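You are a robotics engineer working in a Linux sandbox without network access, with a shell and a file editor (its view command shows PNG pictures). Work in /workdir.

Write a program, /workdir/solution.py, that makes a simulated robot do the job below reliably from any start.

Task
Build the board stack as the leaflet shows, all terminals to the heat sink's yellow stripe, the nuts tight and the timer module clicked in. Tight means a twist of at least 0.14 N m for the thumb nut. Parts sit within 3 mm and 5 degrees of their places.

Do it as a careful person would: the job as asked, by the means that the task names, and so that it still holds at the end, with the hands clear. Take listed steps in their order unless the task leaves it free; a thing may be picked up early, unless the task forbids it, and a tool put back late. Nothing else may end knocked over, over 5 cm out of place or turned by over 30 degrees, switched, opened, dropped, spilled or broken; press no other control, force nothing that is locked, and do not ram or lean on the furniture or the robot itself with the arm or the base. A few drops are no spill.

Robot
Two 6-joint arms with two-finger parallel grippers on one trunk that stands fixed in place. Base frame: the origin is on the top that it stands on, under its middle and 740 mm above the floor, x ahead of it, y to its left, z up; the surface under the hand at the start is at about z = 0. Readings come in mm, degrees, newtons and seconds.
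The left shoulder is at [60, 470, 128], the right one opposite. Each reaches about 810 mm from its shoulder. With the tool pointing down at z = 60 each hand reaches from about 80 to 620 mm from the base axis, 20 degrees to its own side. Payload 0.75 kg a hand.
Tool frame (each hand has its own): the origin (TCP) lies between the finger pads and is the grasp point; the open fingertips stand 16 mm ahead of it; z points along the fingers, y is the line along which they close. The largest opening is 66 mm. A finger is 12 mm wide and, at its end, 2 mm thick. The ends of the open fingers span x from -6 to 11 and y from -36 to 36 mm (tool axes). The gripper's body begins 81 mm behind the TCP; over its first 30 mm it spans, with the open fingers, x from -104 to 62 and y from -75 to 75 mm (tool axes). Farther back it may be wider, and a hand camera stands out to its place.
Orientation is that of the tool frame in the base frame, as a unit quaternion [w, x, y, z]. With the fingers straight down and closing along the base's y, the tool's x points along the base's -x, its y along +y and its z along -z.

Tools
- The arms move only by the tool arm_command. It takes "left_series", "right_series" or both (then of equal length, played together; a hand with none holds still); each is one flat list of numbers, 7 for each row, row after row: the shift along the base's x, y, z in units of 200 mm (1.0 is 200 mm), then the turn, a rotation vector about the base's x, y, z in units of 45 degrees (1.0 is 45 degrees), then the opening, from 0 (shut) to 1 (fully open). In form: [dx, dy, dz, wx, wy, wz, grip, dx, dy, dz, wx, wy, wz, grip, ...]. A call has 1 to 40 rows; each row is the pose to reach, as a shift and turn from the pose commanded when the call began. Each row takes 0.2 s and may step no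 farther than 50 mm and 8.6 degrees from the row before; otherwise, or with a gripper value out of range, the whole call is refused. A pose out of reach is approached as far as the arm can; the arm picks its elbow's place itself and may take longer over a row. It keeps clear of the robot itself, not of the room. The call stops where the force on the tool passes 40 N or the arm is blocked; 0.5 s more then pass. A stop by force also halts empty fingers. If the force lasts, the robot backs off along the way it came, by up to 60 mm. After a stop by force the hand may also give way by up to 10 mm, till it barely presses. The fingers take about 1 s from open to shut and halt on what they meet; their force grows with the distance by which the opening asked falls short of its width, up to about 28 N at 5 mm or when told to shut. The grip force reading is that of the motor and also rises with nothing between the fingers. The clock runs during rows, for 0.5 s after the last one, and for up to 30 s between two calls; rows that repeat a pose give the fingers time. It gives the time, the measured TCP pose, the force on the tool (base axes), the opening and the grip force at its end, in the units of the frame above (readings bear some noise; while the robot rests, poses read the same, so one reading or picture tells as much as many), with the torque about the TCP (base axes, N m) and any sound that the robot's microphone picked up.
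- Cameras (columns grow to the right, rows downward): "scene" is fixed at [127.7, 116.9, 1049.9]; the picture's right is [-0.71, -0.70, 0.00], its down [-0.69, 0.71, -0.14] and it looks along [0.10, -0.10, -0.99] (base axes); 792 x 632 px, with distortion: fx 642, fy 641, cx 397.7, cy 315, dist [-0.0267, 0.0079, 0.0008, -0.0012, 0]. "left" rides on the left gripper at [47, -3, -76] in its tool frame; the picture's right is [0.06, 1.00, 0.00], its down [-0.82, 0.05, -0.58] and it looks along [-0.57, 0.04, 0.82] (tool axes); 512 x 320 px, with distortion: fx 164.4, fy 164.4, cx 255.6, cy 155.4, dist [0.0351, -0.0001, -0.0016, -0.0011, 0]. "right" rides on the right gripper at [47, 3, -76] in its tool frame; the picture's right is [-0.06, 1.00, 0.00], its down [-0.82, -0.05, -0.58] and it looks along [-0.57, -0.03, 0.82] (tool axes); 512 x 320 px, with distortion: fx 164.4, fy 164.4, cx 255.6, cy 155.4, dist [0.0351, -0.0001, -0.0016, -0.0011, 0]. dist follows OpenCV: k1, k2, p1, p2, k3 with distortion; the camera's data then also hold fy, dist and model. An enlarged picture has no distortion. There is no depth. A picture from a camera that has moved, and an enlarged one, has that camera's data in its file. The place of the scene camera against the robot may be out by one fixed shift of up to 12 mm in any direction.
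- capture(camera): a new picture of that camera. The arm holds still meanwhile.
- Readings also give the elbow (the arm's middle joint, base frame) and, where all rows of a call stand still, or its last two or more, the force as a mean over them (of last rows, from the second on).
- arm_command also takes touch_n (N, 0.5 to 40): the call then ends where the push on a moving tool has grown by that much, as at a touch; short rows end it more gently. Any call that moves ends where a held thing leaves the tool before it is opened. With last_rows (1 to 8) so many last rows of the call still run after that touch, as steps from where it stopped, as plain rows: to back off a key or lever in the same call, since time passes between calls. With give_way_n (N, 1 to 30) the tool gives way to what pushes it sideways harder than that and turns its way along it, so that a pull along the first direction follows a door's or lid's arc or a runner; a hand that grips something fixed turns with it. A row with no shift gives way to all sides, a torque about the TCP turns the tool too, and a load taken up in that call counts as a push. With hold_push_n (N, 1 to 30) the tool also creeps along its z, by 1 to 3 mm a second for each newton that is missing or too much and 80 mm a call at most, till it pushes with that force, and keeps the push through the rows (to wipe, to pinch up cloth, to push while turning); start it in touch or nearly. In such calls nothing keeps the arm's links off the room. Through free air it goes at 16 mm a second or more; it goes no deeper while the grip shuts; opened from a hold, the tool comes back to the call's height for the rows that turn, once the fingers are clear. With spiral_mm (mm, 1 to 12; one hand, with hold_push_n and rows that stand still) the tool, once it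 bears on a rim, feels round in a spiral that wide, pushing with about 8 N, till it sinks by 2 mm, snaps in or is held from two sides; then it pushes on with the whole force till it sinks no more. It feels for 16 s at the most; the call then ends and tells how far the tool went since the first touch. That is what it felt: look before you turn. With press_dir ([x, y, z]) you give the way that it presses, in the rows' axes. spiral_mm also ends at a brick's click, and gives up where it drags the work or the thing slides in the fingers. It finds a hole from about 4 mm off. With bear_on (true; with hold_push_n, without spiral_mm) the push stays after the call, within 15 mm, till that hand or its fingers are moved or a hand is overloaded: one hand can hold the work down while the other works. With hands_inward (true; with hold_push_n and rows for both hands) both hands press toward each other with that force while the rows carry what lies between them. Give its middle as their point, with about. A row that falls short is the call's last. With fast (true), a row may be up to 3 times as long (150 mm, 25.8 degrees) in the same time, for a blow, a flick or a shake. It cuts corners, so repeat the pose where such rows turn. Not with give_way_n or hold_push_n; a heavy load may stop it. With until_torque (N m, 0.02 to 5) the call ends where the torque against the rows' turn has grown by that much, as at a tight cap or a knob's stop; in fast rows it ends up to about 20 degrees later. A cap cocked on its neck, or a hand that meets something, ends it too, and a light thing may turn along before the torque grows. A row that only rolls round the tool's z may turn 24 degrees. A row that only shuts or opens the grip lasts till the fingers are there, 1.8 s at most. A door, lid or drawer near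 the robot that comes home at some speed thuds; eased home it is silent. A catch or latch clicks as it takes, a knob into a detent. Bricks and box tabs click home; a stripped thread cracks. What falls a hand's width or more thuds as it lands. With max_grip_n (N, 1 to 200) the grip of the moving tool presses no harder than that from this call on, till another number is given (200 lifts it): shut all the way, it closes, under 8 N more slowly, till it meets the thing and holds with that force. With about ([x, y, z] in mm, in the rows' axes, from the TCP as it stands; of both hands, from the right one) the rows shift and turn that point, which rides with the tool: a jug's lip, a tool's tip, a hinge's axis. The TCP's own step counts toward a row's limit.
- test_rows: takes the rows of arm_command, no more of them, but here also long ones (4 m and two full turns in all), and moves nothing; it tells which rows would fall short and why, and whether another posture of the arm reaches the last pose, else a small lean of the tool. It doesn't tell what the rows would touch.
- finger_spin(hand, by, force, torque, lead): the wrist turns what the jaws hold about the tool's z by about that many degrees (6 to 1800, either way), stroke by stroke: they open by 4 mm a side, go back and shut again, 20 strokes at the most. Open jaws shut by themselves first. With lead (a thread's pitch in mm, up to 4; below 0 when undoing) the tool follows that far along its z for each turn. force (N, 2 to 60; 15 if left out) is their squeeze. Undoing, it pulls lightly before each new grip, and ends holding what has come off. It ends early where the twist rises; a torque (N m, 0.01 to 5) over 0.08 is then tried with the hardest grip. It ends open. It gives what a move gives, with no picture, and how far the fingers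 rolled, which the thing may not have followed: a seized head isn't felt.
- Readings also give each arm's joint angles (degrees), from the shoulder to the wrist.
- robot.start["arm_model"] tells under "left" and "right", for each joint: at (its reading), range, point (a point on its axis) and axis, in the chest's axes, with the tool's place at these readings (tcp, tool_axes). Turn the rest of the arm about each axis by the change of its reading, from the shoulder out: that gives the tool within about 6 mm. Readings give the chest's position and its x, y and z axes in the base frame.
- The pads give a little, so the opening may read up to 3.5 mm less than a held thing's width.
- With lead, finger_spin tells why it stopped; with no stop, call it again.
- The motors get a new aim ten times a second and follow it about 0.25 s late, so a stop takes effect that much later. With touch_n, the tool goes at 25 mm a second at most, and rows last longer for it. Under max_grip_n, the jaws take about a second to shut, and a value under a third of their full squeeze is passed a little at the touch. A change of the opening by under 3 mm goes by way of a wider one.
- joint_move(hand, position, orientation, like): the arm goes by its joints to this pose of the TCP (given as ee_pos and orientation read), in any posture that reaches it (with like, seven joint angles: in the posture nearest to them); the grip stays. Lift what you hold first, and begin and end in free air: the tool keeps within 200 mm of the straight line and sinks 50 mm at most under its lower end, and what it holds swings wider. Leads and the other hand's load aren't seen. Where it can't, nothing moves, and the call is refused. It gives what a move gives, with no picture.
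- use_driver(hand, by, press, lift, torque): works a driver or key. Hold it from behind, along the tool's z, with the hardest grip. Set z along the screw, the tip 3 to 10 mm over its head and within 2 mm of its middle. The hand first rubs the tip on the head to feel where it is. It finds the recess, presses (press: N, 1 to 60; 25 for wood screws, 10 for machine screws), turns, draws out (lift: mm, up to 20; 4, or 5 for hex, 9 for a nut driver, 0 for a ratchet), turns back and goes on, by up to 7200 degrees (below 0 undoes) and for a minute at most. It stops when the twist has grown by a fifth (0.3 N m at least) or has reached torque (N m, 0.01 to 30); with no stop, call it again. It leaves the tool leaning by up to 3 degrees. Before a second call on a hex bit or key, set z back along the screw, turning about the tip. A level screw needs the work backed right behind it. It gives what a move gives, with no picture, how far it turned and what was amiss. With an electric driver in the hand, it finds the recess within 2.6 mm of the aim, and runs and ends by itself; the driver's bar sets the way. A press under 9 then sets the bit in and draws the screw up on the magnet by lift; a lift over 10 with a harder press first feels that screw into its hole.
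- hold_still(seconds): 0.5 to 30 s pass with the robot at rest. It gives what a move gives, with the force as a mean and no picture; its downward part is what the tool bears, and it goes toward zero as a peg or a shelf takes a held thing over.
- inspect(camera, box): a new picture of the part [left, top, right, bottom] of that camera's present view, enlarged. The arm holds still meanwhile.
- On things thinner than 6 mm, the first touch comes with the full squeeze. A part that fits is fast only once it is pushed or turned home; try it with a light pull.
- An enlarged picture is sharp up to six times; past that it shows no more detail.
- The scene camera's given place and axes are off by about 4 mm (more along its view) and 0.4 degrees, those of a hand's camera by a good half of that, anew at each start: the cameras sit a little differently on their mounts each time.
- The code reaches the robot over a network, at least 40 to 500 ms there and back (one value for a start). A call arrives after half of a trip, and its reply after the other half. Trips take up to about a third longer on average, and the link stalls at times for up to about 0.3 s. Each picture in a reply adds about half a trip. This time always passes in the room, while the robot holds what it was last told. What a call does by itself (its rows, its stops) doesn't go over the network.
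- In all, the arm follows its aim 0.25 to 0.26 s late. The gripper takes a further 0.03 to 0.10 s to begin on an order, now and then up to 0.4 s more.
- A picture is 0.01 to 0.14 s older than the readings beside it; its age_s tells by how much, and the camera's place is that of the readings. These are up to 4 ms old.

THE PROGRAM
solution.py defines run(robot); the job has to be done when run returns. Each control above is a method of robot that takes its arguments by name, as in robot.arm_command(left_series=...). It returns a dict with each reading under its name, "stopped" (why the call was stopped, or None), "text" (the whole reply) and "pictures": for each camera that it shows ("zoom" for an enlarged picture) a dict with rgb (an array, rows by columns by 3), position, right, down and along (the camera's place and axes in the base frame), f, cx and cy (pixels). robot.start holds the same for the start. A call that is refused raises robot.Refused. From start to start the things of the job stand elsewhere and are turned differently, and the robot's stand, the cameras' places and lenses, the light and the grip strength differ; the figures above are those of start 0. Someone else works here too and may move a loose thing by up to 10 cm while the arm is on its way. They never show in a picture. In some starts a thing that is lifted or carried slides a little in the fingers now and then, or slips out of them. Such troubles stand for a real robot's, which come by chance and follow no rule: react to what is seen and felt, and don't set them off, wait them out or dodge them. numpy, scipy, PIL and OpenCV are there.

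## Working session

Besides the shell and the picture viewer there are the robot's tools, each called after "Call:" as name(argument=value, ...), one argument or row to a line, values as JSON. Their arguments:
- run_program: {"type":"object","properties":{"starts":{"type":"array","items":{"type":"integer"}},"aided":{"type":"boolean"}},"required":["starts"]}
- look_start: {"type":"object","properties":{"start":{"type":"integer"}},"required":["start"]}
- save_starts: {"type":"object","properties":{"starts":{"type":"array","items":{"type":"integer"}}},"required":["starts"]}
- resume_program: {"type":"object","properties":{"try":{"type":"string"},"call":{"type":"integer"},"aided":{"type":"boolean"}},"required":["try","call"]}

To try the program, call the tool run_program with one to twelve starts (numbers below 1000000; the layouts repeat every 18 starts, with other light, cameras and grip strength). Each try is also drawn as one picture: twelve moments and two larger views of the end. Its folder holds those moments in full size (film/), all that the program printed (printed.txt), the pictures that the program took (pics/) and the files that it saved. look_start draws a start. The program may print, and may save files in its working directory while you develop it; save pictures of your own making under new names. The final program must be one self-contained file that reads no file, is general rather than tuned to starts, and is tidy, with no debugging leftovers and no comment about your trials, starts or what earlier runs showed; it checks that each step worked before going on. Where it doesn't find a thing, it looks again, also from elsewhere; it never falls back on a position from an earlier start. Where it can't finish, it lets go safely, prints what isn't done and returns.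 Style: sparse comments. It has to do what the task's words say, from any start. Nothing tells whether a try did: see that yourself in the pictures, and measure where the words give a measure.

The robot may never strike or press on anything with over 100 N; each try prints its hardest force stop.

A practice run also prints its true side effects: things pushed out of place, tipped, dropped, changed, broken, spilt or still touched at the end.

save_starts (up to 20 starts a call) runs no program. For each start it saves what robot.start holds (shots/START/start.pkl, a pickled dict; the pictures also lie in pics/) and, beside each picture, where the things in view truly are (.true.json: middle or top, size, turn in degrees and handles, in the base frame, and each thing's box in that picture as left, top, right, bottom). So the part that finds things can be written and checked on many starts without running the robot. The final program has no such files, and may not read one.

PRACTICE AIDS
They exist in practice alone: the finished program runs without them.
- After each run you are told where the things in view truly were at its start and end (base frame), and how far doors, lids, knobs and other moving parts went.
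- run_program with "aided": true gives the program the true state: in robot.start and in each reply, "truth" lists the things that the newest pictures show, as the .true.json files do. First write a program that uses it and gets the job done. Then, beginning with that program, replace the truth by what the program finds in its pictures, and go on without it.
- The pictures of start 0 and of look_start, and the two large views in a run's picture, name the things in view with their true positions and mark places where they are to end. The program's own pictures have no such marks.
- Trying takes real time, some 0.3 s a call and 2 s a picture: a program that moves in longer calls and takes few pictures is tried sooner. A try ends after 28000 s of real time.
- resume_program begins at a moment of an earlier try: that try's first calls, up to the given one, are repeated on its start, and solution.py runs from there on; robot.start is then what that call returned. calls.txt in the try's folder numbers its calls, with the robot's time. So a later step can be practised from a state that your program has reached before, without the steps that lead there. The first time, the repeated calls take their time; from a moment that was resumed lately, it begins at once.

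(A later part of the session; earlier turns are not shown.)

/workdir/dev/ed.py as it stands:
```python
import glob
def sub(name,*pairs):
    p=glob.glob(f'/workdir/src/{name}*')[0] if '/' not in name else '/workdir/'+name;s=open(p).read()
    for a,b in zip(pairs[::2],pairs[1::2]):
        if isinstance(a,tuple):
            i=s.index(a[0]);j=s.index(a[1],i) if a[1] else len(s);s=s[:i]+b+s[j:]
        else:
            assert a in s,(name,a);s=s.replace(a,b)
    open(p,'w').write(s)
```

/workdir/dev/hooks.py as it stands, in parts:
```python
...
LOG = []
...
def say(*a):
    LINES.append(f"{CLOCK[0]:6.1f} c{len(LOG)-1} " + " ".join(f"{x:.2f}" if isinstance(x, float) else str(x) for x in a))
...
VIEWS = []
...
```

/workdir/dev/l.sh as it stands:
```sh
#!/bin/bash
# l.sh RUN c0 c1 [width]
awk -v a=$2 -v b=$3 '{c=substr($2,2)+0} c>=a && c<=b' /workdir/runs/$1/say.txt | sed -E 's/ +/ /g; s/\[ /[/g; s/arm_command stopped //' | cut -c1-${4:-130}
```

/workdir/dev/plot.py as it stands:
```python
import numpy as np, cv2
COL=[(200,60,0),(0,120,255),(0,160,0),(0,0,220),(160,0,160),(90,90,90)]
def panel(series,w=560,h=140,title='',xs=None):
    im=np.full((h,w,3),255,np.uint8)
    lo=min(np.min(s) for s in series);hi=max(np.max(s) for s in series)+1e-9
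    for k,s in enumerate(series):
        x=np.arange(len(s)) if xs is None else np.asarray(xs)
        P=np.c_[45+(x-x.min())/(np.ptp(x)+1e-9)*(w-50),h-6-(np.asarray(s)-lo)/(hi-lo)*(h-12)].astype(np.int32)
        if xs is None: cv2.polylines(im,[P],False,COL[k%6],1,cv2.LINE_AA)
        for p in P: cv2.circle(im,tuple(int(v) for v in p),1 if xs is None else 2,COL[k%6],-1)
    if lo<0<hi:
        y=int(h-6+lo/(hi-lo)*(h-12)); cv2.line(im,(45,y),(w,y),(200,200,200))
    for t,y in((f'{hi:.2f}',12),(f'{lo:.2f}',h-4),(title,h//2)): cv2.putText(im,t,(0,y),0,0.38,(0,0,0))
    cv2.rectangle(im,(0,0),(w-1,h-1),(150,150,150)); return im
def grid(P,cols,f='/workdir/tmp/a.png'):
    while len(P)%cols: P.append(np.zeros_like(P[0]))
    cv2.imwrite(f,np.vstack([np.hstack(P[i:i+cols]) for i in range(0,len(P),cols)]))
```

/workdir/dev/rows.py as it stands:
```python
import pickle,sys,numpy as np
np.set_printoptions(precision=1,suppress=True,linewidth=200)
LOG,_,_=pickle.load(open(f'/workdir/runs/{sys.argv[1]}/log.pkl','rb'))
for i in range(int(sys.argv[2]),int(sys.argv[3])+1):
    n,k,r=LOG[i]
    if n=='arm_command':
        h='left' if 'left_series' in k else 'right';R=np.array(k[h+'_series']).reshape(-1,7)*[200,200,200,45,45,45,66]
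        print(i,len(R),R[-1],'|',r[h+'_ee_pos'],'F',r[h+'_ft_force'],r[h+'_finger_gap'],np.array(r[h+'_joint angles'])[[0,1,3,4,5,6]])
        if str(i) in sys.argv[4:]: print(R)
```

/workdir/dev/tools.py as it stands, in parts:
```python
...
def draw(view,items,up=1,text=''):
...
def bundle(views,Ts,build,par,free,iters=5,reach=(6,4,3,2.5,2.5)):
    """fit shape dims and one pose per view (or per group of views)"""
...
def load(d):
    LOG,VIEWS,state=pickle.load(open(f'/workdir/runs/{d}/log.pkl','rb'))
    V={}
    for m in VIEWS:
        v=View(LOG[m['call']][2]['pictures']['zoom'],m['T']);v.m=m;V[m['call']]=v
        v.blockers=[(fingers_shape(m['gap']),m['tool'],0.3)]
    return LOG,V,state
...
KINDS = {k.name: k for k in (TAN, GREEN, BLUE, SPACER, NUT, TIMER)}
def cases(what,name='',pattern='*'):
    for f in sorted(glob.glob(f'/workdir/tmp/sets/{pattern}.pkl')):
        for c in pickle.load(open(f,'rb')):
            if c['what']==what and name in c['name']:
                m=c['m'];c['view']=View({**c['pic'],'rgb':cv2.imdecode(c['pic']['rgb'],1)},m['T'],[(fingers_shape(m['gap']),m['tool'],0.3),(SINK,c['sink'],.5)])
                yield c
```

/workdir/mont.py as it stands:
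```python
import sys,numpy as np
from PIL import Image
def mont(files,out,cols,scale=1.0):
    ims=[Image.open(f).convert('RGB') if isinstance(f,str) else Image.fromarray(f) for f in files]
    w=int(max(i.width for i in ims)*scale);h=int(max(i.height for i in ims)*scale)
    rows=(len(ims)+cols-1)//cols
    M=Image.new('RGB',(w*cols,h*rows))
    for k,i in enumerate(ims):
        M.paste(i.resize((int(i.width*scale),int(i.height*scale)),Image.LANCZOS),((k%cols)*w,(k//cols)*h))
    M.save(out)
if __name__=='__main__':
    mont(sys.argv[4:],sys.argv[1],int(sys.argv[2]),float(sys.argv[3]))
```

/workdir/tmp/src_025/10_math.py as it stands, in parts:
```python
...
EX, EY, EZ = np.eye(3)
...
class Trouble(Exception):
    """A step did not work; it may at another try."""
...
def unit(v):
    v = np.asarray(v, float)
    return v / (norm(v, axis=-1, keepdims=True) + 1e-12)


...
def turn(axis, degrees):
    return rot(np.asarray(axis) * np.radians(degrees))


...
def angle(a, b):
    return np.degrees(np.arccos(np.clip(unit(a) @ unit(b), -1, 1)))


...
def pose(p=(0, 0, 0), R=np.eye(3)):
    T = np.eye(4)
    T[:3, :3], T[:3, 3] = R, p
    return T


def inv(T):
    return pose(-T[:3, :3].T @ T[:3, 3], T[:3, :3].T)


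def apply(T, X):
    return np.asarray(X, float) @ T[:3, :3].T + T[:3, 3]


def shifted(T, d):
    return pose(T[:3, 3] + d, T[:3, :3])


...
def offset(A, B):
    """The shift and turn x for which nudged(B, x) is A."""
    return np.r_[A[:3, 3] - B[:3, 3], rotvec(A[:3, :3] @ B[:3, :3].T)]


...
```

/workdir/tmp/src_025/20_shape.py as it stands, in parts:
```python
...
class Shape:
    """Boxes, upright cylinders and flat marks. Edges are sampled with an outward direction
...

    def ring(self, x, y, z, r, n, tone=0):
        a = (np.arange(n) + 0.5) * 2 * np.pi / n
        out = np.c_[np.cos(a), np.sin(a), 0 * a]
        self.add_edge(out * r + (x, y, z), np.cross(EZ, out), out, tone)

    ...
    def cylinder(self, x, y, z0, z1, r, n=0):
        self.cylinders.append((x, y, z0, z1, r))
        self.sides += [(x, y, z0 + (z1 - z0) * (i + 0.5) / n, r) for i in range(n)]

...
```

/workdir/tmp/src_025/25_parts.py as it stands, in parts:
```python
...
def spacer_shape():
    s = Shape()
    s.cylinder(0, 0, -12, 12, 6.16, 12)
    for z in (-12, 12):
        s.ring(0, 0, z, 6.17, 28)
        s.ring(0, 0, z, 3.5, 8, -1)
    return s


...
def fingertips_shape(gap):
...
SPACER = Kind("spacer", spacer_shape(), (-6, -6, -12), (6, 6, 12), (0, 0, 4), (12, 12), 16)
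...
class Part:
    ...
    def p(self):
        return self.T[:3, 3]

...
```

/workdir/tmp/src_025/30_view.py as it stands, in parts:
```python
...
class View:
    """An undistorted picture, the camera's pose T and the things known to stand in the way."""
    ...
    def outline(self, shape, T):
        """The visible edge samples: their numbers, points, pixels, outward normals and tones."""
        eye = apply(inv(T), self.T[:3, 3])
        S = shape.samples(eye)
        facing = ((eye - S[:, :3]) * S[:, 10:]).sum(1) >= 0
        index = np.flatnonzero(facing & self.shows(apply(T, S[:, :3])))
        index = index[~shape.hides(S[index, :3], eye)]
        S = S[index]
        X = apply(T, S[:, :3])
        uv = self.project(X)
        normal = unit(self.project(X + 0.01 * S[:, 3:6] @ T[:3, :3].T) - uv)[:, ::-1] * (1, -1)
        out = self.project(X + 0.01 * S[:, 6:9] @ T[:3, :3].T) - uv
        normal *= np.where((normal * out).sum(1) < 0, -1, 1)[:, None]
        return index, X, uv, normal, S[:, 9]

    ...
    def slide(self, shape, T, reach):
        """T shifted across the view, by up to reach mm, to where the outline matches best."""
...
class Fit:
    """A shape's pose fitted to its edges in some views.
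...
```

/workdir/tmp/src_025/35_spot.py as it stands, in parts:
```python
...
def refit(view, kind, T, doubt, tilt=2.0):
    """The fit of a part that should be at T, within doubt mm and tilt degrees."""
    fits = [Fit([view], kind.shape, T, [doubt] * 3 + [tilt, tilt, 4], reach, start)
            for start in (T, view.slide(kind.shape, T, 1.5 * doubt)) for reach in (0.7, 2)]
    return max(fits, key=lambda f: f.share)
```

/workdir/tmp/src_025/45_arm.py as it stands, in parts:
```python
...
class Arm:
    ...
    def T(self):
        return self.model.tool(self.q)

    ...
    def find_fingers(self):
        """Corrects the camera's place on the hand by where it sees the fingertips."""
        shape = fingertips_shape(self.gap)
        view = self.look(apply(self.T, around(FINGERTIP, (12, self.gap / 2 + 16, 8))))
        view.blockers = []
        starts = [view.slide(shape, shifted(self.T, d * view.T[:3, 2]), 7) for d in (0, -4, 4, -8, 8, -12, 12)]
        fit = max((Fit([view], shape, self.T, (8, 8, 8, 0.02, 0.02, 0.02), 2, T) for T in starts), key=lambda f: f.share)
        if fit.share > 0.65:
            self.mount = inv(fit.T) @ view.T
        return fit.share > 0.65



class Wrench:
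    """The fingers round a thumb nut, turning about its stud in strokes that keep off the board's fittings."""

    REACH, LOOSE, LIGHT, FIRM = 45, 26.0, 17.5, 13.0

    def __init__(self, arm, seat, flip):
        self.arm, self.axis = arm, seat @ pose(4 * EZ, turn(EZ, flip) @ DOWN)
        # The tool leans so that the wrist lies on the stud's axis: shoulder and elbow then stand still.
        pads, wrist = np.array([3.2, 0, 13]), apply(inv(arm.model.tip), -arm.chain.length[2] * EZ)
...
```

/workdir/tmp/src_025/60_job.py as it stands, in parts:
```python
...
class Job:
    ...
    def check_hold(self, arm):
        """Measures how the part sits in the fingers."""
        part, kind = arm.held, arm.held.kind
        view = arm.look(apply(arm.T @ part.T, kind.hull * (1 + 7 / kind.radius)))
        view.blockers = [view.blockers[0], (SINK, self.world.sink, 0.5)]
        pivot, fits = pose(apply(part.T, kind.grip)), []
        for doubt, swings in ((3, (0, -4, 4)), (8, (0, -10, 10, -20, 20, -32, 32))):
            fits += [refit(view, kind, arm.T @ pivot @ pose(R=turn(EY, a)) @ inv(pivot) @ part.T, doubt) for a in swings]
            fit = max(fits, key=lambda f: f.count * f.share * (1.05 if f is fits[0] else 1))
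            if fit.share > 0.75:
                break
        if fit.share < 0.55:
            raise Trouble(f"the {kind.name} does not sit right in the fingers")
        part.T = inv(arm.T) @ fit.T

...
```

View /workdir/tmp/a.png

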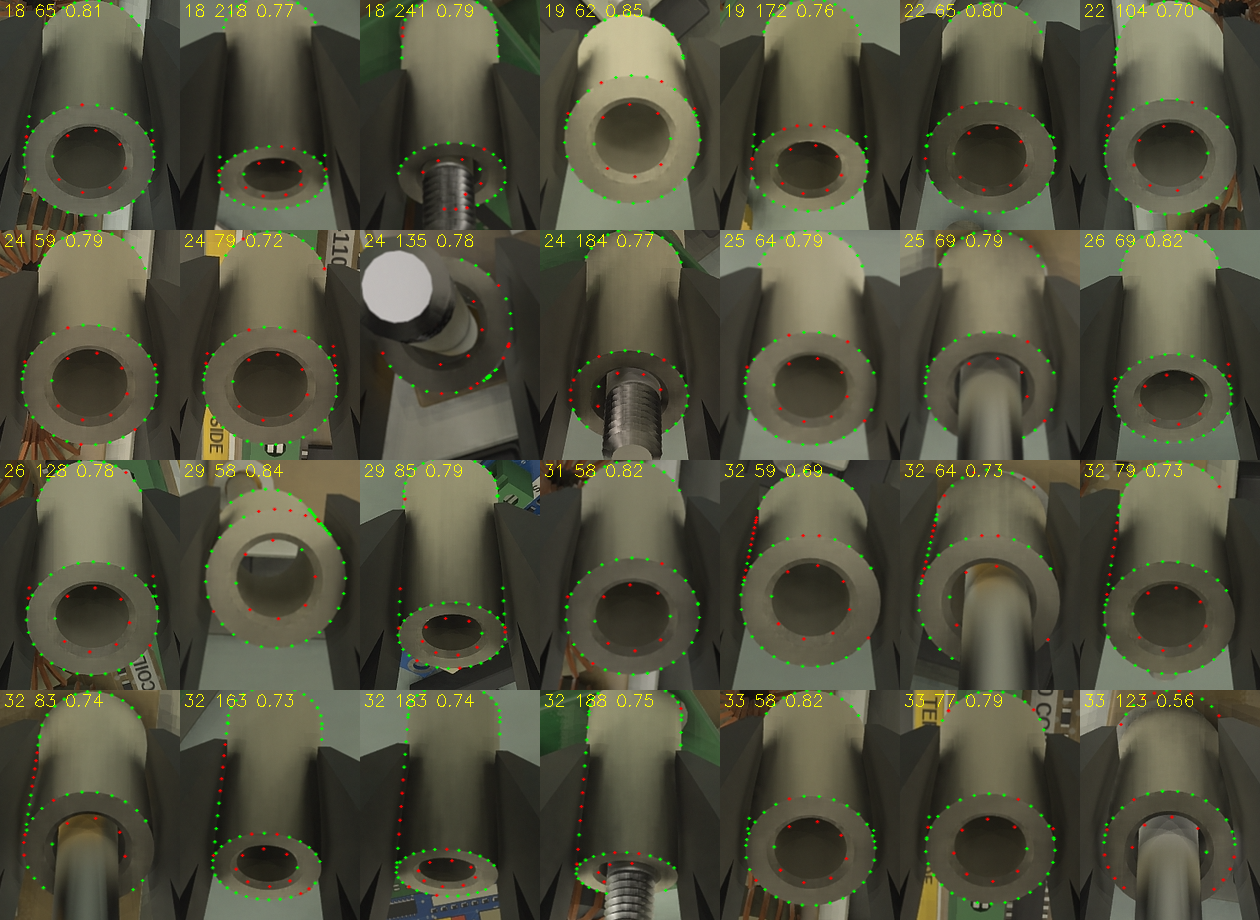

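```bash
cd /workdir; cat > dev/mkfingers.py <<'E'
import sys; sys.path.insert(0,'dev')
from tools import *
out=pickle.load(open('tmp/fingers.pkl','rb')) if os.path.exists('tmp/fingers.pkl') else []
for d in sorted(glob.glob(f'runs/{sys.argv[1]}*')):
    L=open(d+'/say.txt').read().split('\n');LOG,VIEWS,st=pickle.load(open(d+'/log.pkl','rb'))
    for l in L:
        if ' fingers ' in l and 'TROUBLE' not in l:
            c=int(l.split()[1][1:]);m=[m for m in VIEWS if m['call']==c][0]
            ys=[float(x.split('held [')[1].split()[1]) for x in L if 'held [' in x and [k for k in VIEWS if k['call']==int(x.split()[1][1:])][0]['hand']==m['hand']]
            out.append((d[5:],m,LOG[c][2]['pictures']['zoom'],np.median(ys) if ys else np.nan));print(d[-2:],l[7:],m['gap'],out[-1][-1])
pickle.dump(out,open('tmp/fingers.pkl','wb'))
E
python3 dev/mkfingers.py 025; cat > tmp/t.py <<'E'
import sys; sys.path.insert(0,'dev')
from tools import *
ims=[]
for run,m,pic,y in pickle.load(open('tmp/fingers.pkl','rb')):
    view=View(pic,m['T']);T0=m['tool'];shape=fingertips_shape(m['gap'])
    starts = [view.slide(shape, shifted(T0, d * view.T[:3, 2]), 7) for d in (0, -4, 4, -8, 8, -12, 12)]
    fits=[Fit([view], shape, T0, (8, 8, 8, 0.02, 0.02, 0.02), 2, T) for T in starts];f=max(fits,key=lambda f:f.share)
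    if abs(y)>0.5 or run[-2:]+m['hand'][0] in('18l','19l'):
        print(run,m['hand'],[(round(f.share,2),(inv(T0)@f.T)[:3,3].round(1).tolist()) for f in fits]);ims.append(draw(view,[(shape,f.T)],2,run+m['hand'])[200:480])
mont(ims,'tmp/a.png',1,0.9)
E
python3 tmp/t.py
```

```text
18 c1 fingers left True [ 2.61  1.31 -1.68] 65.9 0.135
18 c15 fingers right True [1.49 1.07 1.46] 66.0 -0.03
19 c1 fingers left True [1.19 0.18 0.15] 65.9 0.065
19 c15 fingers right True [-2.72  0.26  1.89] 66.0 -0.05
21 c1 fingers left True [-0.57  4.52  0.87] 66.0 nan
22 c1 fingers left True [0.78 1.04 0.58] 66.1 0.14
22 c15 fingers right True [ 0.19  1.3  -1.58] 65.8 0.2
24 c1 fingers left True [-1.94  0.38 -0.01] 66.1 0.01
24 c15 fingers right True [-1.1   0.31 -2.24] 65.9 -0.06
25 c1 fingers left True [0.47 2.7  0.82] 66.0 0.16
25 c15 fingers right True [-0.19 -0.17  0.42] 66.0 -0.08
26 c1 fingers left True [-0.61  0.43  0.62] 65.9 0.08
26 c15 fingers right True [ 2.57 -0.49  0.45] 65.8 -0.07
29 c1 fingers left True [ 0.7  -1.18  1.86] 66.2 0.04
29 c15 fingers right True [ 2.37  2.78 -3.2 ] 66.1 -0.01
31 c1 fingers left True [-1.53 -1.64  0.26] 65.9 0.6599999999999999
31 c15 fingers right True [-2.05  2.14  3.4 ] 65.9 -0.04
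32 c1 fingers left True [-0.18  3.1   1.21] 65.9 1.12
32 c15 fingers right True [ 1.37 -0.68 -5.3 ] 66.1 -0.03
33 c1 fingers left True [ 4.64 -0.62 -1.34] 66.0 0.17
33 c15 fingers right True [ 0.63  0.46 -0.47] 66.1 0.05
35 c1 fingers left True [-3.48  0.65  4.95] 66.2 0.0
35 c15 fingers right True [-1.91 -1.2  -3.06] 66.0 -0.06
025_start18 left [(0.96, [-2.6, -1.3, 1.7]), (0.96, [-2.6, -1.3, 1.7]), (0.96, [-2.6, -1.3, 1.7]), (0.47, [1.1, 1.5, -6.7]), (0.96, [-2.6, -1.3, 1.7]), (0.47, [1.5, 1.3, -6.1]), (0.38, [-6.6, 2.2, 11.0])]
025_start19 left [(0.95, [-1.2, -0.2, -0.1]), (0.95, [-1.2, -0.2, -0.1]), (0.95, [-1.2, -0.2, -0.1]), (0.46, [2.1, -3.1, -7.6]), (0.95, [-1.2, -0.2, -0.1]), (0.95, [-1.2, -0.2, -0.1]), (0.95, [-1.2, -0.2, -0.1])]
025_start31 left [(0.85, [1.5, 1.6, -0.3]), (0.85, [1.5, 1.6, -0.3]), (0.85, [1.5, 1.6, -0.3]), (0.85, [1.5, 1.6, -0.3]), (0.85, [1.5, 1.6, -0.3]), (0.85, [1.5, 1.6, -0.3]), (0.85, [1.5, 1.6, -0.3])]
025_start32 left [(0.69, [0.2, -3.1, -1.2]), (0.67, [1.0, -2.2, -4.5]), (0.46, [-2.0, 0.0, 2.8]), (0.67, [1.0, -2.2, -4.5]), (0.44, [-3.5, 1.9, 6.0]), (0.67, [1.0, -2.2, -4.5]), (0.42, [-4.9, 3.1, 9.2])]
```

View /workdir/tmp/a.png

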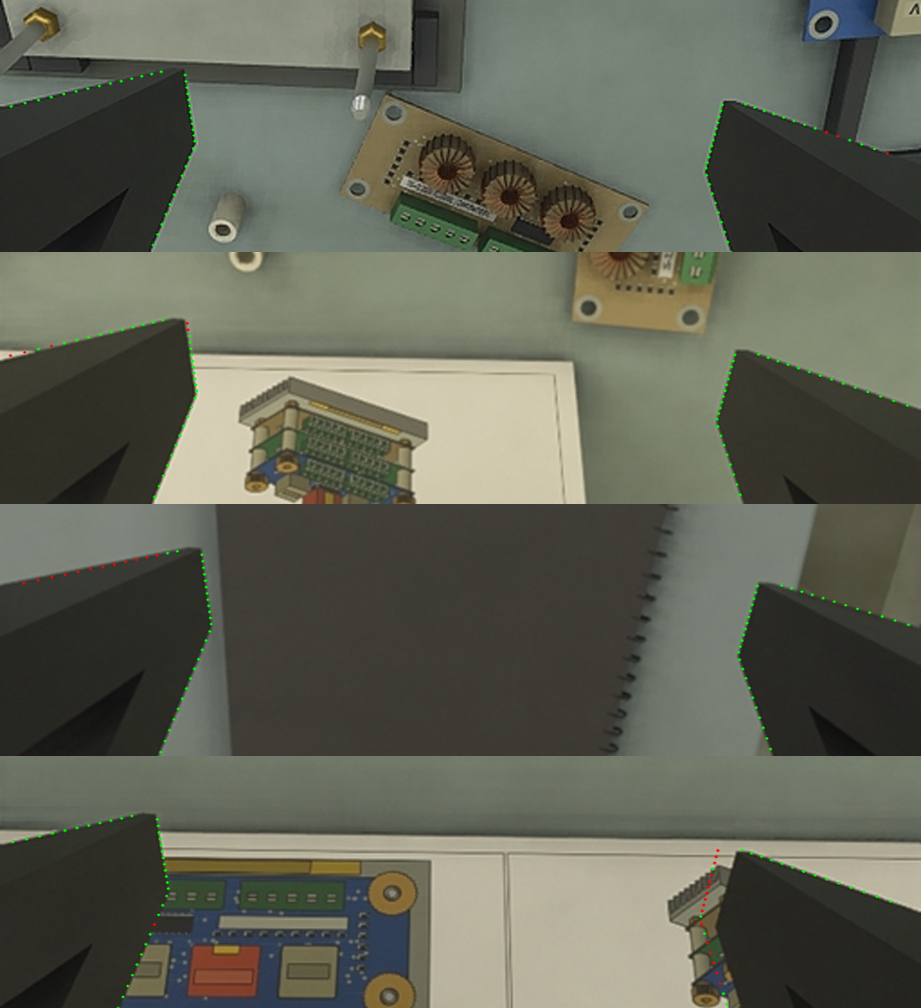

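```bash
cd /workdir; cat > tmp/t.py <<'E'
import sys; sys.path.insert(0,'dev')
from tools import *
for run,m,pic,y in pickle.load(open('tmp/fingers.pkl','rb')):
    view=View(pic,m['T']);T0=m['tool'];shape=fingertips_shape(m['gap'])
    starts = [view.slide(shape, shifted(T0, d * view.T[:3, 2]), 7) for d in (0, -4, 4, -8, 8, -12, 12)];o=[]
    for sp in ((0.02,0.02,0.02),(0.02,0.02,1)):
        f=max([Fit([view], shape, T0, (8, 8, 8, *sp), 2, T, view.T[:3,:3]) for T in starts],key=lambda f:f.share);x=offset(inv(T0)@f.T,pose())
        o.append((round(f.share,2),x[:3].round(1),np.degrees(x[5]).round(2)))
    print(run[-2:],m['hand'][0],round(y,2),*o[0],'|',*o[1],'y->',round(y+o[0][1][1]-o[1][1][1],2))
E
python3 tmp/t.py
cat > tmp/t2.py <<'E'
import sys; sys.path.insert(0,'dev')
from tools import *
def build(p):
    s = Shape()
    s.cylinder(0, 0, -10.5, 10.5, 6.16, 12)
    for e in (-1, 1):
        s.ring(0, 0, e*12, p['R'], 28)
        s.ring(0, 0, e*12, p['c'], 16, 0)
        s.ring(0, 0, e*p['z'], p['h'], 16, 0)
    return s
C=[c for c in cases('held','spacer') if c['T'][2,3]>100 and c['share']>0.78 and c['run']!='025_start22'][::2]
bundle([c['view'] for c in C],[c['T'] for c in C],build,dict(R=6.17,c=4.15,z=11.2,h=3.3),['R','c','z','h'],5,(4,3,2.5,2.5))
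E
python3 tmp/t2.py
```

```text
18 l 0.14 0.96 [-2.6 -1.3  1.7] 0.0 | 0.97 [-2.6 -1.3  1.7] 0.1 y-> 0.14
18 r -0.03 0.99 [-1.5 -1.1 -1.5] -0.0 | 0.99 [-1.5 -1.1 -1.4] -0.07 y-> -0.03
19 l 0.06 0.95 [-1.2 -0.2 -0.1] -0.01 | 1.0 [-1.2 -0.2 -0.3] -0.15 y-> 0.06
19 r -0.05 0.84 [ 2.7 -0.3 -1.9] -0.0 | 1.0 [ 2.8 -0.3 -1.8] -0.16 y-> -0.05
21 l nan 0.86 [ 0.6 -4.5 -0.9] 0.0 | 0.99 [ 0.7 -4.5 -0.8] 0.15 y-> nan
22 l 0.14 0.91 [-0.8 -1.  -0.6] 0.0 | 0.91 [-0.8 -1.  -0.5] 0.04 y-> 0.14
22 r 0.2 0.66 [-0.2 -1.3  1.6] 0.0 | 0.99 [ 0.8 -0.3 -1.5] 0.37 y-> -0.8
24 l 0.01 0.87 [ 1.9 -0.4  0. ] -0.01 | 1.0 [ 2.  -0.4 -0.1] -0.16 y-> 0.01
24 r -0.06 0.97 [ 1.1 -0.3  2.2] -0.0 | 0.99 [ 1.1 -0.3  2.3] -0.09 y-> -0.06
25 l 0.16 0.86 [-0.5 -2.7 -0.8] 0.0 | 1.0 [-0.4 -2.7 -0.7] 0.17 y-> 0.16
25 r -0.08 0.97 [ 0.2  0.2 -0.4] 0.0 | 0.99 [ 0.2  0.2 -0.4] 0.04 y-> -0.08
26 l 0.08 0.9 [ 0.6 -0.4 -0.6] -0.0 | 0.9 [ 0.6 -0.4 -0.6] -0.05 y-> 0.08
26 r -0.07 0.75 [-2.6  0.5 -0.4] -0.0 | 0.99 [-2.5  0.4 -0.1] -0.27 y-> 0.03
29 l 0.04 0.85 [-0.7  1.2 -1.9] -0.01 | 0.87 [-0.7  1.1 -1.8] -0.11 y-> 0.14
29 r -0.01 0.96 [-2.4 -2.8  3.2] -0.0 | 0.97 [-2.4 -2.8  3.2] -0.01 y-> -0.01
31 l 0.66 0.85 [ 1.5  1.6 -0.3] 0.0 | 1.0 [ 1.6  1.6 -0.2] 0.16 y-> 0.66
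31 r -0.04 1.0 [ 2.  -2.1 -3.4] -0.01 | 1.0 [ 2.1 -2.2 -3.4] -0.08 y-> 0.06
32 l 1.12 0.69 [ 0.2 -3.1 -1.2] -0.0 | 0.96 [ 1.1 -2.2 -4.1] 0.33 y-> 0.22
32 r -0.03 0.94 [-1.4  0.7  5.3] -0.0 | 1.0 [-1.3  0.7  5.4] -0.11 y-> -0.03
33 l 0.17 0.81 [-4.6  0.6  1.3] 0.0 | 0.99 [-4.5  0.6  1.4] 0.18 y-> 0.17
33 r 0.05 0.88 [-0.6 -0.5  0.5] -0.0 | 0.96 [-0.6 -0.5  0.6] -0.11 y-> 0.05
35 l 0.0 1.0 [ 3.5 -0.6 -5. ] -0.0 | 1.0 [ 3.5 -0.7 -5. ] -0.11 y-> 0.1
35 r -0.06 0.84 [1.9 1.2 3.1] -0.0 | 0.84 [1.9 1.2 3.1] -0.05 y-> -0.06
median px 0.114 R=6.18(0.01), c=4.17(0.01), z=11.30(0.02), h=3.48(0.01)
```

```bash
cd /workdir; python3 - <<'E'
import sys; sys.path.insert(0,'dev')
from ed import sub
sub('20', "def ring(self, x, y, z, r, n, tone=0):", "def ring(self, x, y, z, r, n, tone=0, facing=0):",
 "np.cross(EZ, out), out, tone)", "np.cross(EZ, out), out, tone, facing)")
sub('25', ("    s.cylinder(0, 0, -12, 12, 6.16, 12)", "    return s\n\n\ndef nut_shape"),
"""    s.cylinder(0, 0, -11.3, 11.3, 6.17, 12)
    for end in (-1, 1):
        s.ring(0, 0, 12 * end, 6.18, 28)
        s.ring(0, 0, 11.3 * end, 3.48, 14, facing=end * EZ)
""")
sub('30', """        facing = ((eye - S[:, :3]) * S[:, 10:]).sum(1) >= 0
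""", """        sight = unit(eye - S[:, :3])
        facing = ((sight * S[:, 10:]).sum(1) >= 0) & (np.abs((sight * S[:, 3:6]).sum(1)) < 0.992)
""")
sub('45', ("        fit = max((Fit([view], shape, self.T, (8, 8, 8, 0.02", "class Wrench"),
"""        fits = [Fit([view], shape, self.T, (8, 8, 8, 0.02, 0.02, 1), 2, T, view.T[:3, :3]) for T in starts]
        fit = max(fits, key=lambda f: f.share)
        if fit.share > 0.65:
            self.mount = inv(fit.T) @ view.T
        return fit.share > 0.8


""")
E
cat > tmp/held.py <<'E'
import sys; sys.path.insert(0,'dev')
from tools import *
rng=np.random.default_rng(0)
class A:
    def look(s,p): return s.v
class J: pass
S={}
for c in cases('held',sys.argv[1]):
    if c['run']=='025_start22' and c['call']>104 or not c['truth']: continue
    kind=KINDS[c['name']]
    for swing_ in (0,rng.choice([-25,-12,12,25])):
        a=A();a.T=c['m']['tool'];a.v=c['view'];pv=pose(apply(c['m']['held'][1],kind.grip))
        a.held=Part(kind,pv@pose(R=turn(EY,swing_))@inv(pv)@c['m']['held'][1]);j=J();j.world=J();j.world.sink=c['sink']
        try:
            Job.check_hold(j,a);T=a.T@a.held.T;t=angle(T[:3,2],EZ);f=Fit([a.v],kind.shape,T,[1]*6,0.3)
            tt=c['truth'].get('tilt') or 0
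            if kind is SPACER: t,tt=min(t,180-t),min(tt,180-tt)
            e=abs(t-tt);s=f.share
        except Trouble: e,s=99,0
        S.setdefault((swing_!=0,c['T'][2,3]>100),[]).append((e,s))
        if e>3 or s<0.7: print(c['run'],c['call'],swing_,round(e,1),round(s,2),c['truth']['centre'],c['truth'].get('tilt'))
for k,v in S.items(): print(k,len(v),np.percentile(np.array(v)[:,0],[50,90,100]),np.percentile(np.array(v)[:,1],[0,5,50]))
E
time python3 tmp/held.py spacer
```

```text
025_start18 65 25 4.4 0.68 [382.0, 153.0, 140.0] 0
025_start18 107 -12 10.4 0.91 [380.0, 29.0, 141.0] 1
025_start18 127 -25 7.2 0.78 [337.0, 28.0, 140.0] 1
025_start18 139 -25 3.5 0.8 [337.0, 28.0, 49.0] 1
025_start18 222 25 3.9 0.73 [381.0, 28.0, 76.0] 0
025_start19 62 25 3.5 0.81 [280.0, 102.0, 135.0] 1
025_start19 67 -12 7.0 0.85 [280.0, 102.0, 46.0] 0
025_start19 103 -25 3.7 0.69 [281.0, -21.0, 139.0] 0
025_start19 172 -25 1.6 0.66 [282.0, 102.0, 138.0] 1
025_start19 212 -25 3.6 0.8 [281.0, -21.0, 139.0] 0
025_start19 216 -25 5.2 0.82 [280.0, -23.0, 75.0] 0
025_start19 232 25 3.4 0.82 [237.0, -23.0, 135.0] 1
025_start19 236 -25 4.1 0.8 [236.0, -24.0, 74.0] 0
025_start22 69 -25 6.7 0.67 [230.0, 54.0, 47.0] 0
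025_start22 84 -12 5.2 0.79 [187.0, 55.0, 133.0] 1
025_start24 64 -25 3.8 0.76 [380.0, 154.0, 46.0] 1
025_start24 83 -25 4.7 0.76 [337.0, 153.0, 46.0] 0
025_start24 103 -25 5.7 0.84 [378.0, 29.0, 140.0] 1
025_start24 122 12 7.0 0.72 [337.0, 29.0, 143.0] 0
025_start24 135 0 6.2 0.57 [337.0, 28.0, 47.0] 3
025_start24 135 -12 3.3 0.6 [337.0, 28.0, 47.0] 3
025_start24 184 25 4.5 0.67 [380.0, 153.0, 73.0] 0
025_start24 221 25 5.9 0.98 [381.0, 32.0, 138.0] 1
025_start24 227 25 5.3 0.76 [380.0, 28.0, 73.0] 0
025_start24 246 25 3.7 0.83 [338.0, 27.0, 144.0] 1
025_start24 250 -12 3.2 0.88 [337.0, 28.0, 73.0] 2
025_start25 69 25 3.6 0.8 [279.0, 102.0, 47.0] 0
025_start25 88 25 4.2 0.78 [235.0, 102.0, 48.0] 0
025_start25 129 25 4.6 0.74 [235.0, -24.0, 47.0] 0
025_start25 169 -25 7.6 0.98 [280.0, 102.0, 139.0] 0
025_start25 174 12 10.8 0.76 [280.0, 102.0, 73.0] 1
025_start25 190 12 6.4 0.8 [237.0, 103.0, 142.0] 1
025_start26 93 -25 6.2 0.65 [287.0, 2.0, 46.0] 0
025_start26 109 25 3.1 0.78 [330.0, -123.0, 138.0] 0
025_start26 245 25 4.0 0.58 [286.0, -124.0, 74.0] 0
025_start29 58 -12 11.6 0.89 [379.0, 53.0, 132.0] 1
025_start29 62 -12 11.6 0.86 [379.0, 53.0, 46.0] 0
025_start29 104 -25 4.8 0.67 [379.0, -72.0, 139.0] 0
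025_start29 127 -25 5.4 0.7 [335.0, -73.0, 48.0] 0
025_start29 163 -25 5.8 1.0 [380.0, 52.0, 136.0] 1
025_start29 168 -12 8.5 0.95 [380.0, 53.0, 73.0] 0
025_start29 232 25 3.7 0.8 [336.0, -73.0, 75.0] 0
025_start31 62 -25 4.5 0.66 [280.0, 54.0, 46.0] 0
025_start31 120 -25 3.7 0.77 [238.0, -69.0, 140.0] 0
025_start32 64 25 5.4 0.76 [279.0, 152.0, 46.0] 1
025_start32 79 25 3.3 0.68 [236.0, 153.0, 138.0] 0
025_start32 106 25 3.0 0.63 [279.0, 27.0, 48.0] 1
025_start32 121 -25 5.7 0.7 [235.0, 28.0, 139.0] 0
025_start32 167 25 3.9 0.7 [280.0, 153.0, 73.0] 1
025_start32 183 -25 5.9 0.59 [237.0, 153.0, 140.0] 0
025_start32 206 -25 2.3 0.6 [280.0, 27.0, 135.0] 1
025_start32 230 25 6.0 0.76 [236.0, 28.0, 73.0] 0
025_start33 81 25 2.6 0.68 [286.0, 104.0, 47.0] 0
025_start33 97 -25 5.1 0.81 [329.0, -23.0, 137.0] 1
025_start33 118 25 3.0 0.68 [287.0, -22.0, 139.0] 1
025_start33 165 -12 7.4 0.78 [332.0, 105.0, 132.0] 1
025_start33 185 -25 3.7 0.71 [287.0, 106.0, 141.0] 1
025_start35 59 -12 5.9 0.76 [378.0, 56.0, 138.0] 1
025_start35 63 -12 7.1 0.78 [379.0, 54.0, 47.0] 0
025_start35 80 25 6.0 0.8 [334.0, 55.0, 133.0] 0
025_start35 125 25 4.1 0.73 [335.0, -72.0, 49.0] 0
025_start35 162 12 6.5 0.9 [376.0, 50.0, 137.0] 1
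025_start35 167 -12 8.2 0.9 [379.0, 53.0, 73.0] 1
(False, np.True_) 82 [0.32 0.54 2.67] [0.8  0.86 0.95]
(np.True_, np.True_) 82 [ 0.71  5.97 11.56] [0.59 0.68 0.89]
(False, np.False_) 79 [0.27 0.71 6.24] [0.57 0.81 0.91]
(np.True_, np.False_) 79 [ 1.72  6.   11.58] [0.58 0.66 0.84]
real	1m19.275s
user	1m19.117s
sys	0m0.224s
```

```bash
cd /workdir; python3 - <<'E'
import sys; sys.path.insert(0,'dev')
from ed import sub
sub('60', ("        pivot, fits = pose(apply(part.T, kind.grip)), []", "        if fit.share < 0.55:\n            raise Trouble(f\"the {kind.name} does not sit"),
"""        pivot, fit = arm.T @ pose(apply(part.T, kind.grip)), refit(view, kind, arm.T @ part.T, 3)
        for doubt, swings in ((3, (-5, 5, -11, 11)), (8, (0, -10, 10, -20, 20, -30, 30)), (3, (0, -5, 5))):
            fits = [refit(view, kind, pivot @ pose(R=turn(EY, a)) @ inv(pivot) @ fit.T, doubt, 5) for a in swings]
            best = max(fit, *fits, key=lambda f: f.count * f.share ** 3 * (1.05 if f is fit else 1))
            if best is fit and fit.share > 0.8:
                break
            fit = best
""")
E
time python3 tmp/held.py spacer;  time python3 tmp/held.py nut | tail -12; time python3 tmp/held.py board | tail; python3 tmp/held.py timer | tail
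```

```text
025_start18 127 -25 12.1 0.9 [337.0, 28.0, 140.0] 1
025_start18 133 -25 7.2 0.92 [337.0, 26.0, 130.0] 7
025_start24 122 0 4.2 0.9 [337.0, 29.0, 143.0] 0
025_start24 128 0 5.3 0.96 [334.0, 28.0, 141.0] 4
025_start24 135 0 3.3 0.76 [337.0, 28.0, 47.0] 3
025_start24 135 -12 3.2 0.79 [337.0, 28.0, 47.0] 3
025_start24 246 25 10.0 0.96 [338.0, 27.0, 144.0] 1
025_start24 250 0 3.5 0.9 [337.0, 28.0, 73.0] 2
025_start25 169 -25 7.8 1.0 [280.0, 102.0, 139.0] 0
025_start25 190 12 3.4 0.89 [237.0, 103.0, 142.0] 1
025_start33 62 25 99 0 [330.0, 103.0, 47.0] 0
025_start35 162 0 6.6 0.9 [376.0, 50.0, 137.0] 1
025_start35 162 12 6.5 0.88 [376.0, 50.0, 137.0] 1
025_start35 167 -12 8.3 0.92 [379.0, 53.0, 73.0] 1
(False, np.True_) 82 [0.32 0.54 6.56] [0.8  0.86 0.95]
(np.True_, np.True_) 82 [ 0.36  0.71 12.08] [0.8  0.85 0.95]
(False, np.False_) 79 [0.28 0.74 3.48] [0.75 0.81 0.91]
(np.True_, np.False_) 79 [ 0.28  1.23 99.  ] [0.   0.81 0.91]
025_start25 274 -25 13.4 1.0 [90.0, 96.0, 39.0] 0
025_start26 335 12 3.1 0.97 [290.0, 4.0, 146.0] 1
025_start26 389 0 14.9 1.0 [135.0, -106.0, 38.0] 1
(False, np.False_) 62 [ 0.47  1.05 14.86] [0.8  0.92 0.99]
(np.True_, np.False_) 62 [ 1.04  2.58 13.44] [0.8  0.92 0.99]
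(False, np.True_) 59 [0.31 1.17 2.3 ] [0.91 0.92 0.99]
(np.True_, np.True_) 59 [0.92 1.85 3.07] [0.91 0.92 0.99]
(False, np.True_) 30 [0.4  0.63 0.77] [0.71 0.81 0.91]
(np.True_, np.True_) 30 [0.4  0.65 0.78] [0.75 0.81 0.9 ]
(False, np.True_) 6 [0.99 1.93 2.77] [0.92 0.92 0.94]
(np.True_, np.True_) 6 [1.15 2.14 2.82] [0.92 0.92 0.93]
(False, np.False_) 2 [0.7  1.07 1.16] [0.93 0.93 0.93]
(np.True_, np.False_) 2 [1.35 2.24 2.46] [0.93 0.94 0.94]
real	2m3.599s
user	2m3.269s
sys	0m0.372s

real	1m49.104s
user	1m51.373s
sys	0m1.603s

real	0m28.383s
user	0m28.764s
sys	0m0.661s
```

```bash
cd /workdir; dev/l.sh 025_start31 126 143 170; python3 dev/rows.py 025_start31 138 142;  dev/l.sh 025_start35 528 552 170;  python3 dev/rows.py 025_start35 546 552
```

```text
 207.8 c126 glide [-0.5 0.5 -4.4 -0.4 0.3 0. ] F [0.8, 0.1, -3.2] gap 22.80
 207.8 c127 confirmed [-0.39 0.45 0.19 0.01 -0.14 -0. ] 0.87/59
 209.6 c129 sink 0.82 176 off [-0.02 0.4 -0.02 -0.26 0.27 0.1 ] res [-0.58 -0.49 -0.31 0.18 -0.22 -0.1 ]
 209.6 c129 DONE 4 spacer
 209.6 c129 STEP 5 green board (0, 0, 60.400000000000006)
 209.6 c129 plan green board [52. 328. 9.] left 60.87 leans 10 10 [259. -21. 80.]
 212.7 c130 move right [305. -418. 210.] [-0.93 0.31 -0.97 -0.38 0.08 0.03]
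 215.1 c131 move left [54. 317. 104.] [-1.21 -1.18 -2.2 -0.14 -0. 0.35]
 215.1 c132 saw gre[48. 300.]
 215.1 c132 fit_part green board 0.95 249 [50. 302.9 14.7] yaw -69.4 tilt 0.2 TRUTH stacking board [48.0, 310.0, 23.0] yaw -70.0 tilt 0
 215.1 c132 examined [50. 302.9 14.7] yaw -69.4 tilt 0.2 TRUTH stacking board [48.0, 310.0, 23.0] yaw -70.0 tilt 0
 215.1 c132 plan green board [50. 303. 15.] left 2.74 leans 0 0 [259. -19. 80.]
 217.8 c133 move left [49. 300. 62.] [-0.78 0.18 -0.62 -0.06 -0.04 0.31]
 220.4 c134 settle [0.4 -1.2 -0.1 -0.2 0.1 0.1] elbow 139
 220.4 c135 saw gre[50. 303.]
 220.4 c135 examined [50.5 302.6 14.6] yaw -69.4 tilt 0.3 0.93/188 TRUTH stacking board [48.0, 310.0, 23.0] yaw -70.0 tilt 0
 223.0 c136 glide [0.1 0.3 -0. 0. 0. 0.4] F [1.8, -0.7, 2.6] gap 66.10
 224.9 c137 grip 0.00 -> 49.30 24.70
 226.7 c138 glide [-2.6 -1. 1.9 -0.5 0.8 0.3] F [-4.0, -0.7, -8.4] gap 49.30
 230.9 c139 move left [259. -19. 148.] [1.31 -0.23 3.18 -0.16 -0.29 0.35]
 230.9 c140 held [-2.51 1.91 20.01] tilt 32.65 0.38/69 0.34/63 0.29/49 0.33/60 0.37/67 0.26/39 0.36/72 0.29/37 0.84/162 0.28/31
 233.7 c141 STOPPED short ['row 4 (row 4: joint 5 at its end (1 is at the shoulder); short by 7.0 mm and 3.0 degrees)']
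 233.7 c141 TROUBLE Trouble('the arm was stopped on its way') 
 234.7 c142 STOPPED short ['row 1 (row 1: joint 5 at its end (1 is at the shoulder); short by 3.0 mm and 1.0 degrees)']
 234.7 c142 glide [-0.4 1.2 -13.3 0.7 0.1 0. ] F [2.6, -7.5, -1.8] gap 49.30
 234.7 c142 TROUBLE Trouble('there is no free way for the arm') 
 236.6 c143 glide [0.7 2.1 -9.3 0.6 0. -0.3] F [-0.6, 1.9, -4.6] gap 49.30
 236.6 c143 TROUBLE Trouble('there is no free way for the arm') 
138 5 [-3.4 -5.5 55.2 -2.3  0.9 -0.7  0. ] | [35.8, 308.1, 83.7] F [-4.0, -0.7, -8.4] 49.3 [ 94.7 -32.7 148.3   3.6  63.1  28.7]
139 17 [ 219.9 -318.1   70.1   -1.7   -2.5  -22.1    0. ] | [254.3, -12.0, 152.8] F [-3.0, 7.3, -2.7] 49.3 [ 66.9  33.8  54.6   3.   90.7 -19.8]
141 12 [-12.3  32.2 -34.7  32.7  -0.6  -2.    0. ] | [245.4, 10.9, 119.5] F [2.7, -7.7, -1.1] 49.3 [ 70.9  56.6  22.6  -8.7 125.3 -21.4]
142 2 [ 0.8  0.7  5.3  0.7  0.1 -0.4  0. ] | [245.0, 12.1, 116.2] F [2.6, -7.5, -1.8] 49.3 [ 70.9  56.6  23.6  -8.7 125.2 -21.4]
1143.8 c536 sweep 4 [3.2 1.2 11.5] 30 Tz 0.25 gap 18.50 TRUTH thumb nut [379.0, -74.0, 94.0] yaw 86.0 tilt 0
1143.8 c536 twist 0.28 [-0.09, 0.14, 0.19, 0.18, 0.21, 0.25, 0.32, 0.29, 0.3, 0.24, 0.25] 33.40 18.50
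1145.1 c537 grip 26.50 -> 26.70 0.10
1146.5 c538 glide [-0.3 0.2 -4.8 -0.4 0.4 0.2] F [-0.7, -1.1, -2.4] gap 26.70
1146.5 c539 confirmed [-0.79 -1.09 0.44 -0.39 -0.79 -0. ] 1.00/104 0.99/103
1146.5 c539 DONE 13 thumb nut
1146.5 c539 STEP 14 thumb nut (63, -22, 93.60000000000001)
1146.5 c539 plan thumb nut [488. -93. 9.] right 6.47 leans 0 0 [331. -79. 109.]
1151.0 c540 move right [478. -103. 79.] [-0.6 -1.75 -1.22 -0.01 -0.41 0.83]
1151.0 c541 saw thu[488. -93.]
1151.0 c541 fit_part thumb nut 0.85 87 [488.4 -92.2 7.4] yaw -0.0 tilt 0.2 TRUTH thumb nut [493.0, -88.0, 7.0] yaw -123.0 tilt 0
1151.0 c541 examined [488.4 -92.2 7.4] yaw -0.0 tilt 0.2 TRUTH thumb nut [493.0, -88.0, 7.0] yaw -123.0 tilt 0
1151.0 c541 plan thumb nut [488. -92. 7.] right 5.53 leans 0 0 [331. -79. 109.]
1153.1 c542 move right [488. -93. 49.] [0.66 0.74 3.12 0.52 -0.66 0.84]
1155.8 c543 settle [0.1 0.1 2.7 0.3 -0.5 0.7] elbow 31
1155.8 c544 saw thu[488. -92.]
1155.8 c544 examined [488.6 -92.2 7.6] yaw 0.0 tilt 0.2 1.00/104 TRUTH thumb nut [493.0, -88.0, 7.0] yaw -123.0 tilt 0
1158.2 c545 glide [-3.2 -2.1 -5.5 -0.7 0.6 0.1] F [-4.2, -4.2, 1.2] gap 33.80
1166.1 c548 settle [-1.4 -0.2 -1.3 -0.2 0.3 -0.1] elbow 33
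1167.6 c549 grip 0.00 -> 18.70 32.90
1169.4 c550 glide [-0.6 -0.5 -5.5 -0.4 0.6 0.1] F [-1.1, -0.4, -3.5] gap 18.70
1169.4 c550 TROUBLE Trouble('the arm is too far from where it should be') 
1170.7 c551 glide [0.4 0.4 1.8 0.1 -0.1 -0. ] F [-4.2, -3.0, -2.6] gap 18.70
1172.2 c552 move right [482. -99. 52.] [1.35 -1.42 -1.21 -0.25 -0.05 -0.18]
546 9 [ 2.6  1.5  9.8  0.7 -0.8  0.2 34. ] | [491.2, -89.4, 19.9] F [4.7, 4.7, 1.5] 33.8 [ 41.3  52.8  45.3   0.4  81.  148.1]
547 9 [ 0.   0.1  1.1 -0.   0.  -0.1 34. ] | [489.1, -90.2, 16.2] F [-1.3, -0.7, -1.1] 33.8 [ 41.4  52.9  45.9   0.4  80.9 148.5]
548 9 [ 0.6  0.3  1.9  0.1 -0.1  0.  34. ] | [489.9, -89.2, 21.5] F [-1.9, -1.6, -0.6] 33.8 [ 41.4  52.9  44.8   0.4  81.7 148.5]
549 1 [0. 0. 0. 0. 0. 0. 0.] | [490.6, -89.1, 22.3] F [-5.2, -5.0, -0.4] 18.7 [ 41.4  52.9  44.7   0.3  81.8 148.5]
550 5 [-6.4 -5.  54.1  0.4 -0.5  0.   0. ] | [484.0, -94.8, 61.8] F [-1.1, -0.4, -3.5] 18.7 [ 41.4  49.5  43.6   0.3  87.  148.5]
551 2 [-0.7 -0.8  4.4 -0.4  0.5  0.1  0. ] | [484.4, -94.4, 73.6] F [-4.2, -3.0, -2.6] 18.7 [ 41.4  49.4  41.5   0.4  89.  148.5]
552 3 [  1.7  -1.7 -27.2  -0.1  -0.1  -0.5   0. ] | [486.6, -95.9, 51.1] F [5.4, 4.7, 0.3] 18.7 [ 41.2  49.5  45.6   0.1  84.4 148.5]
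```

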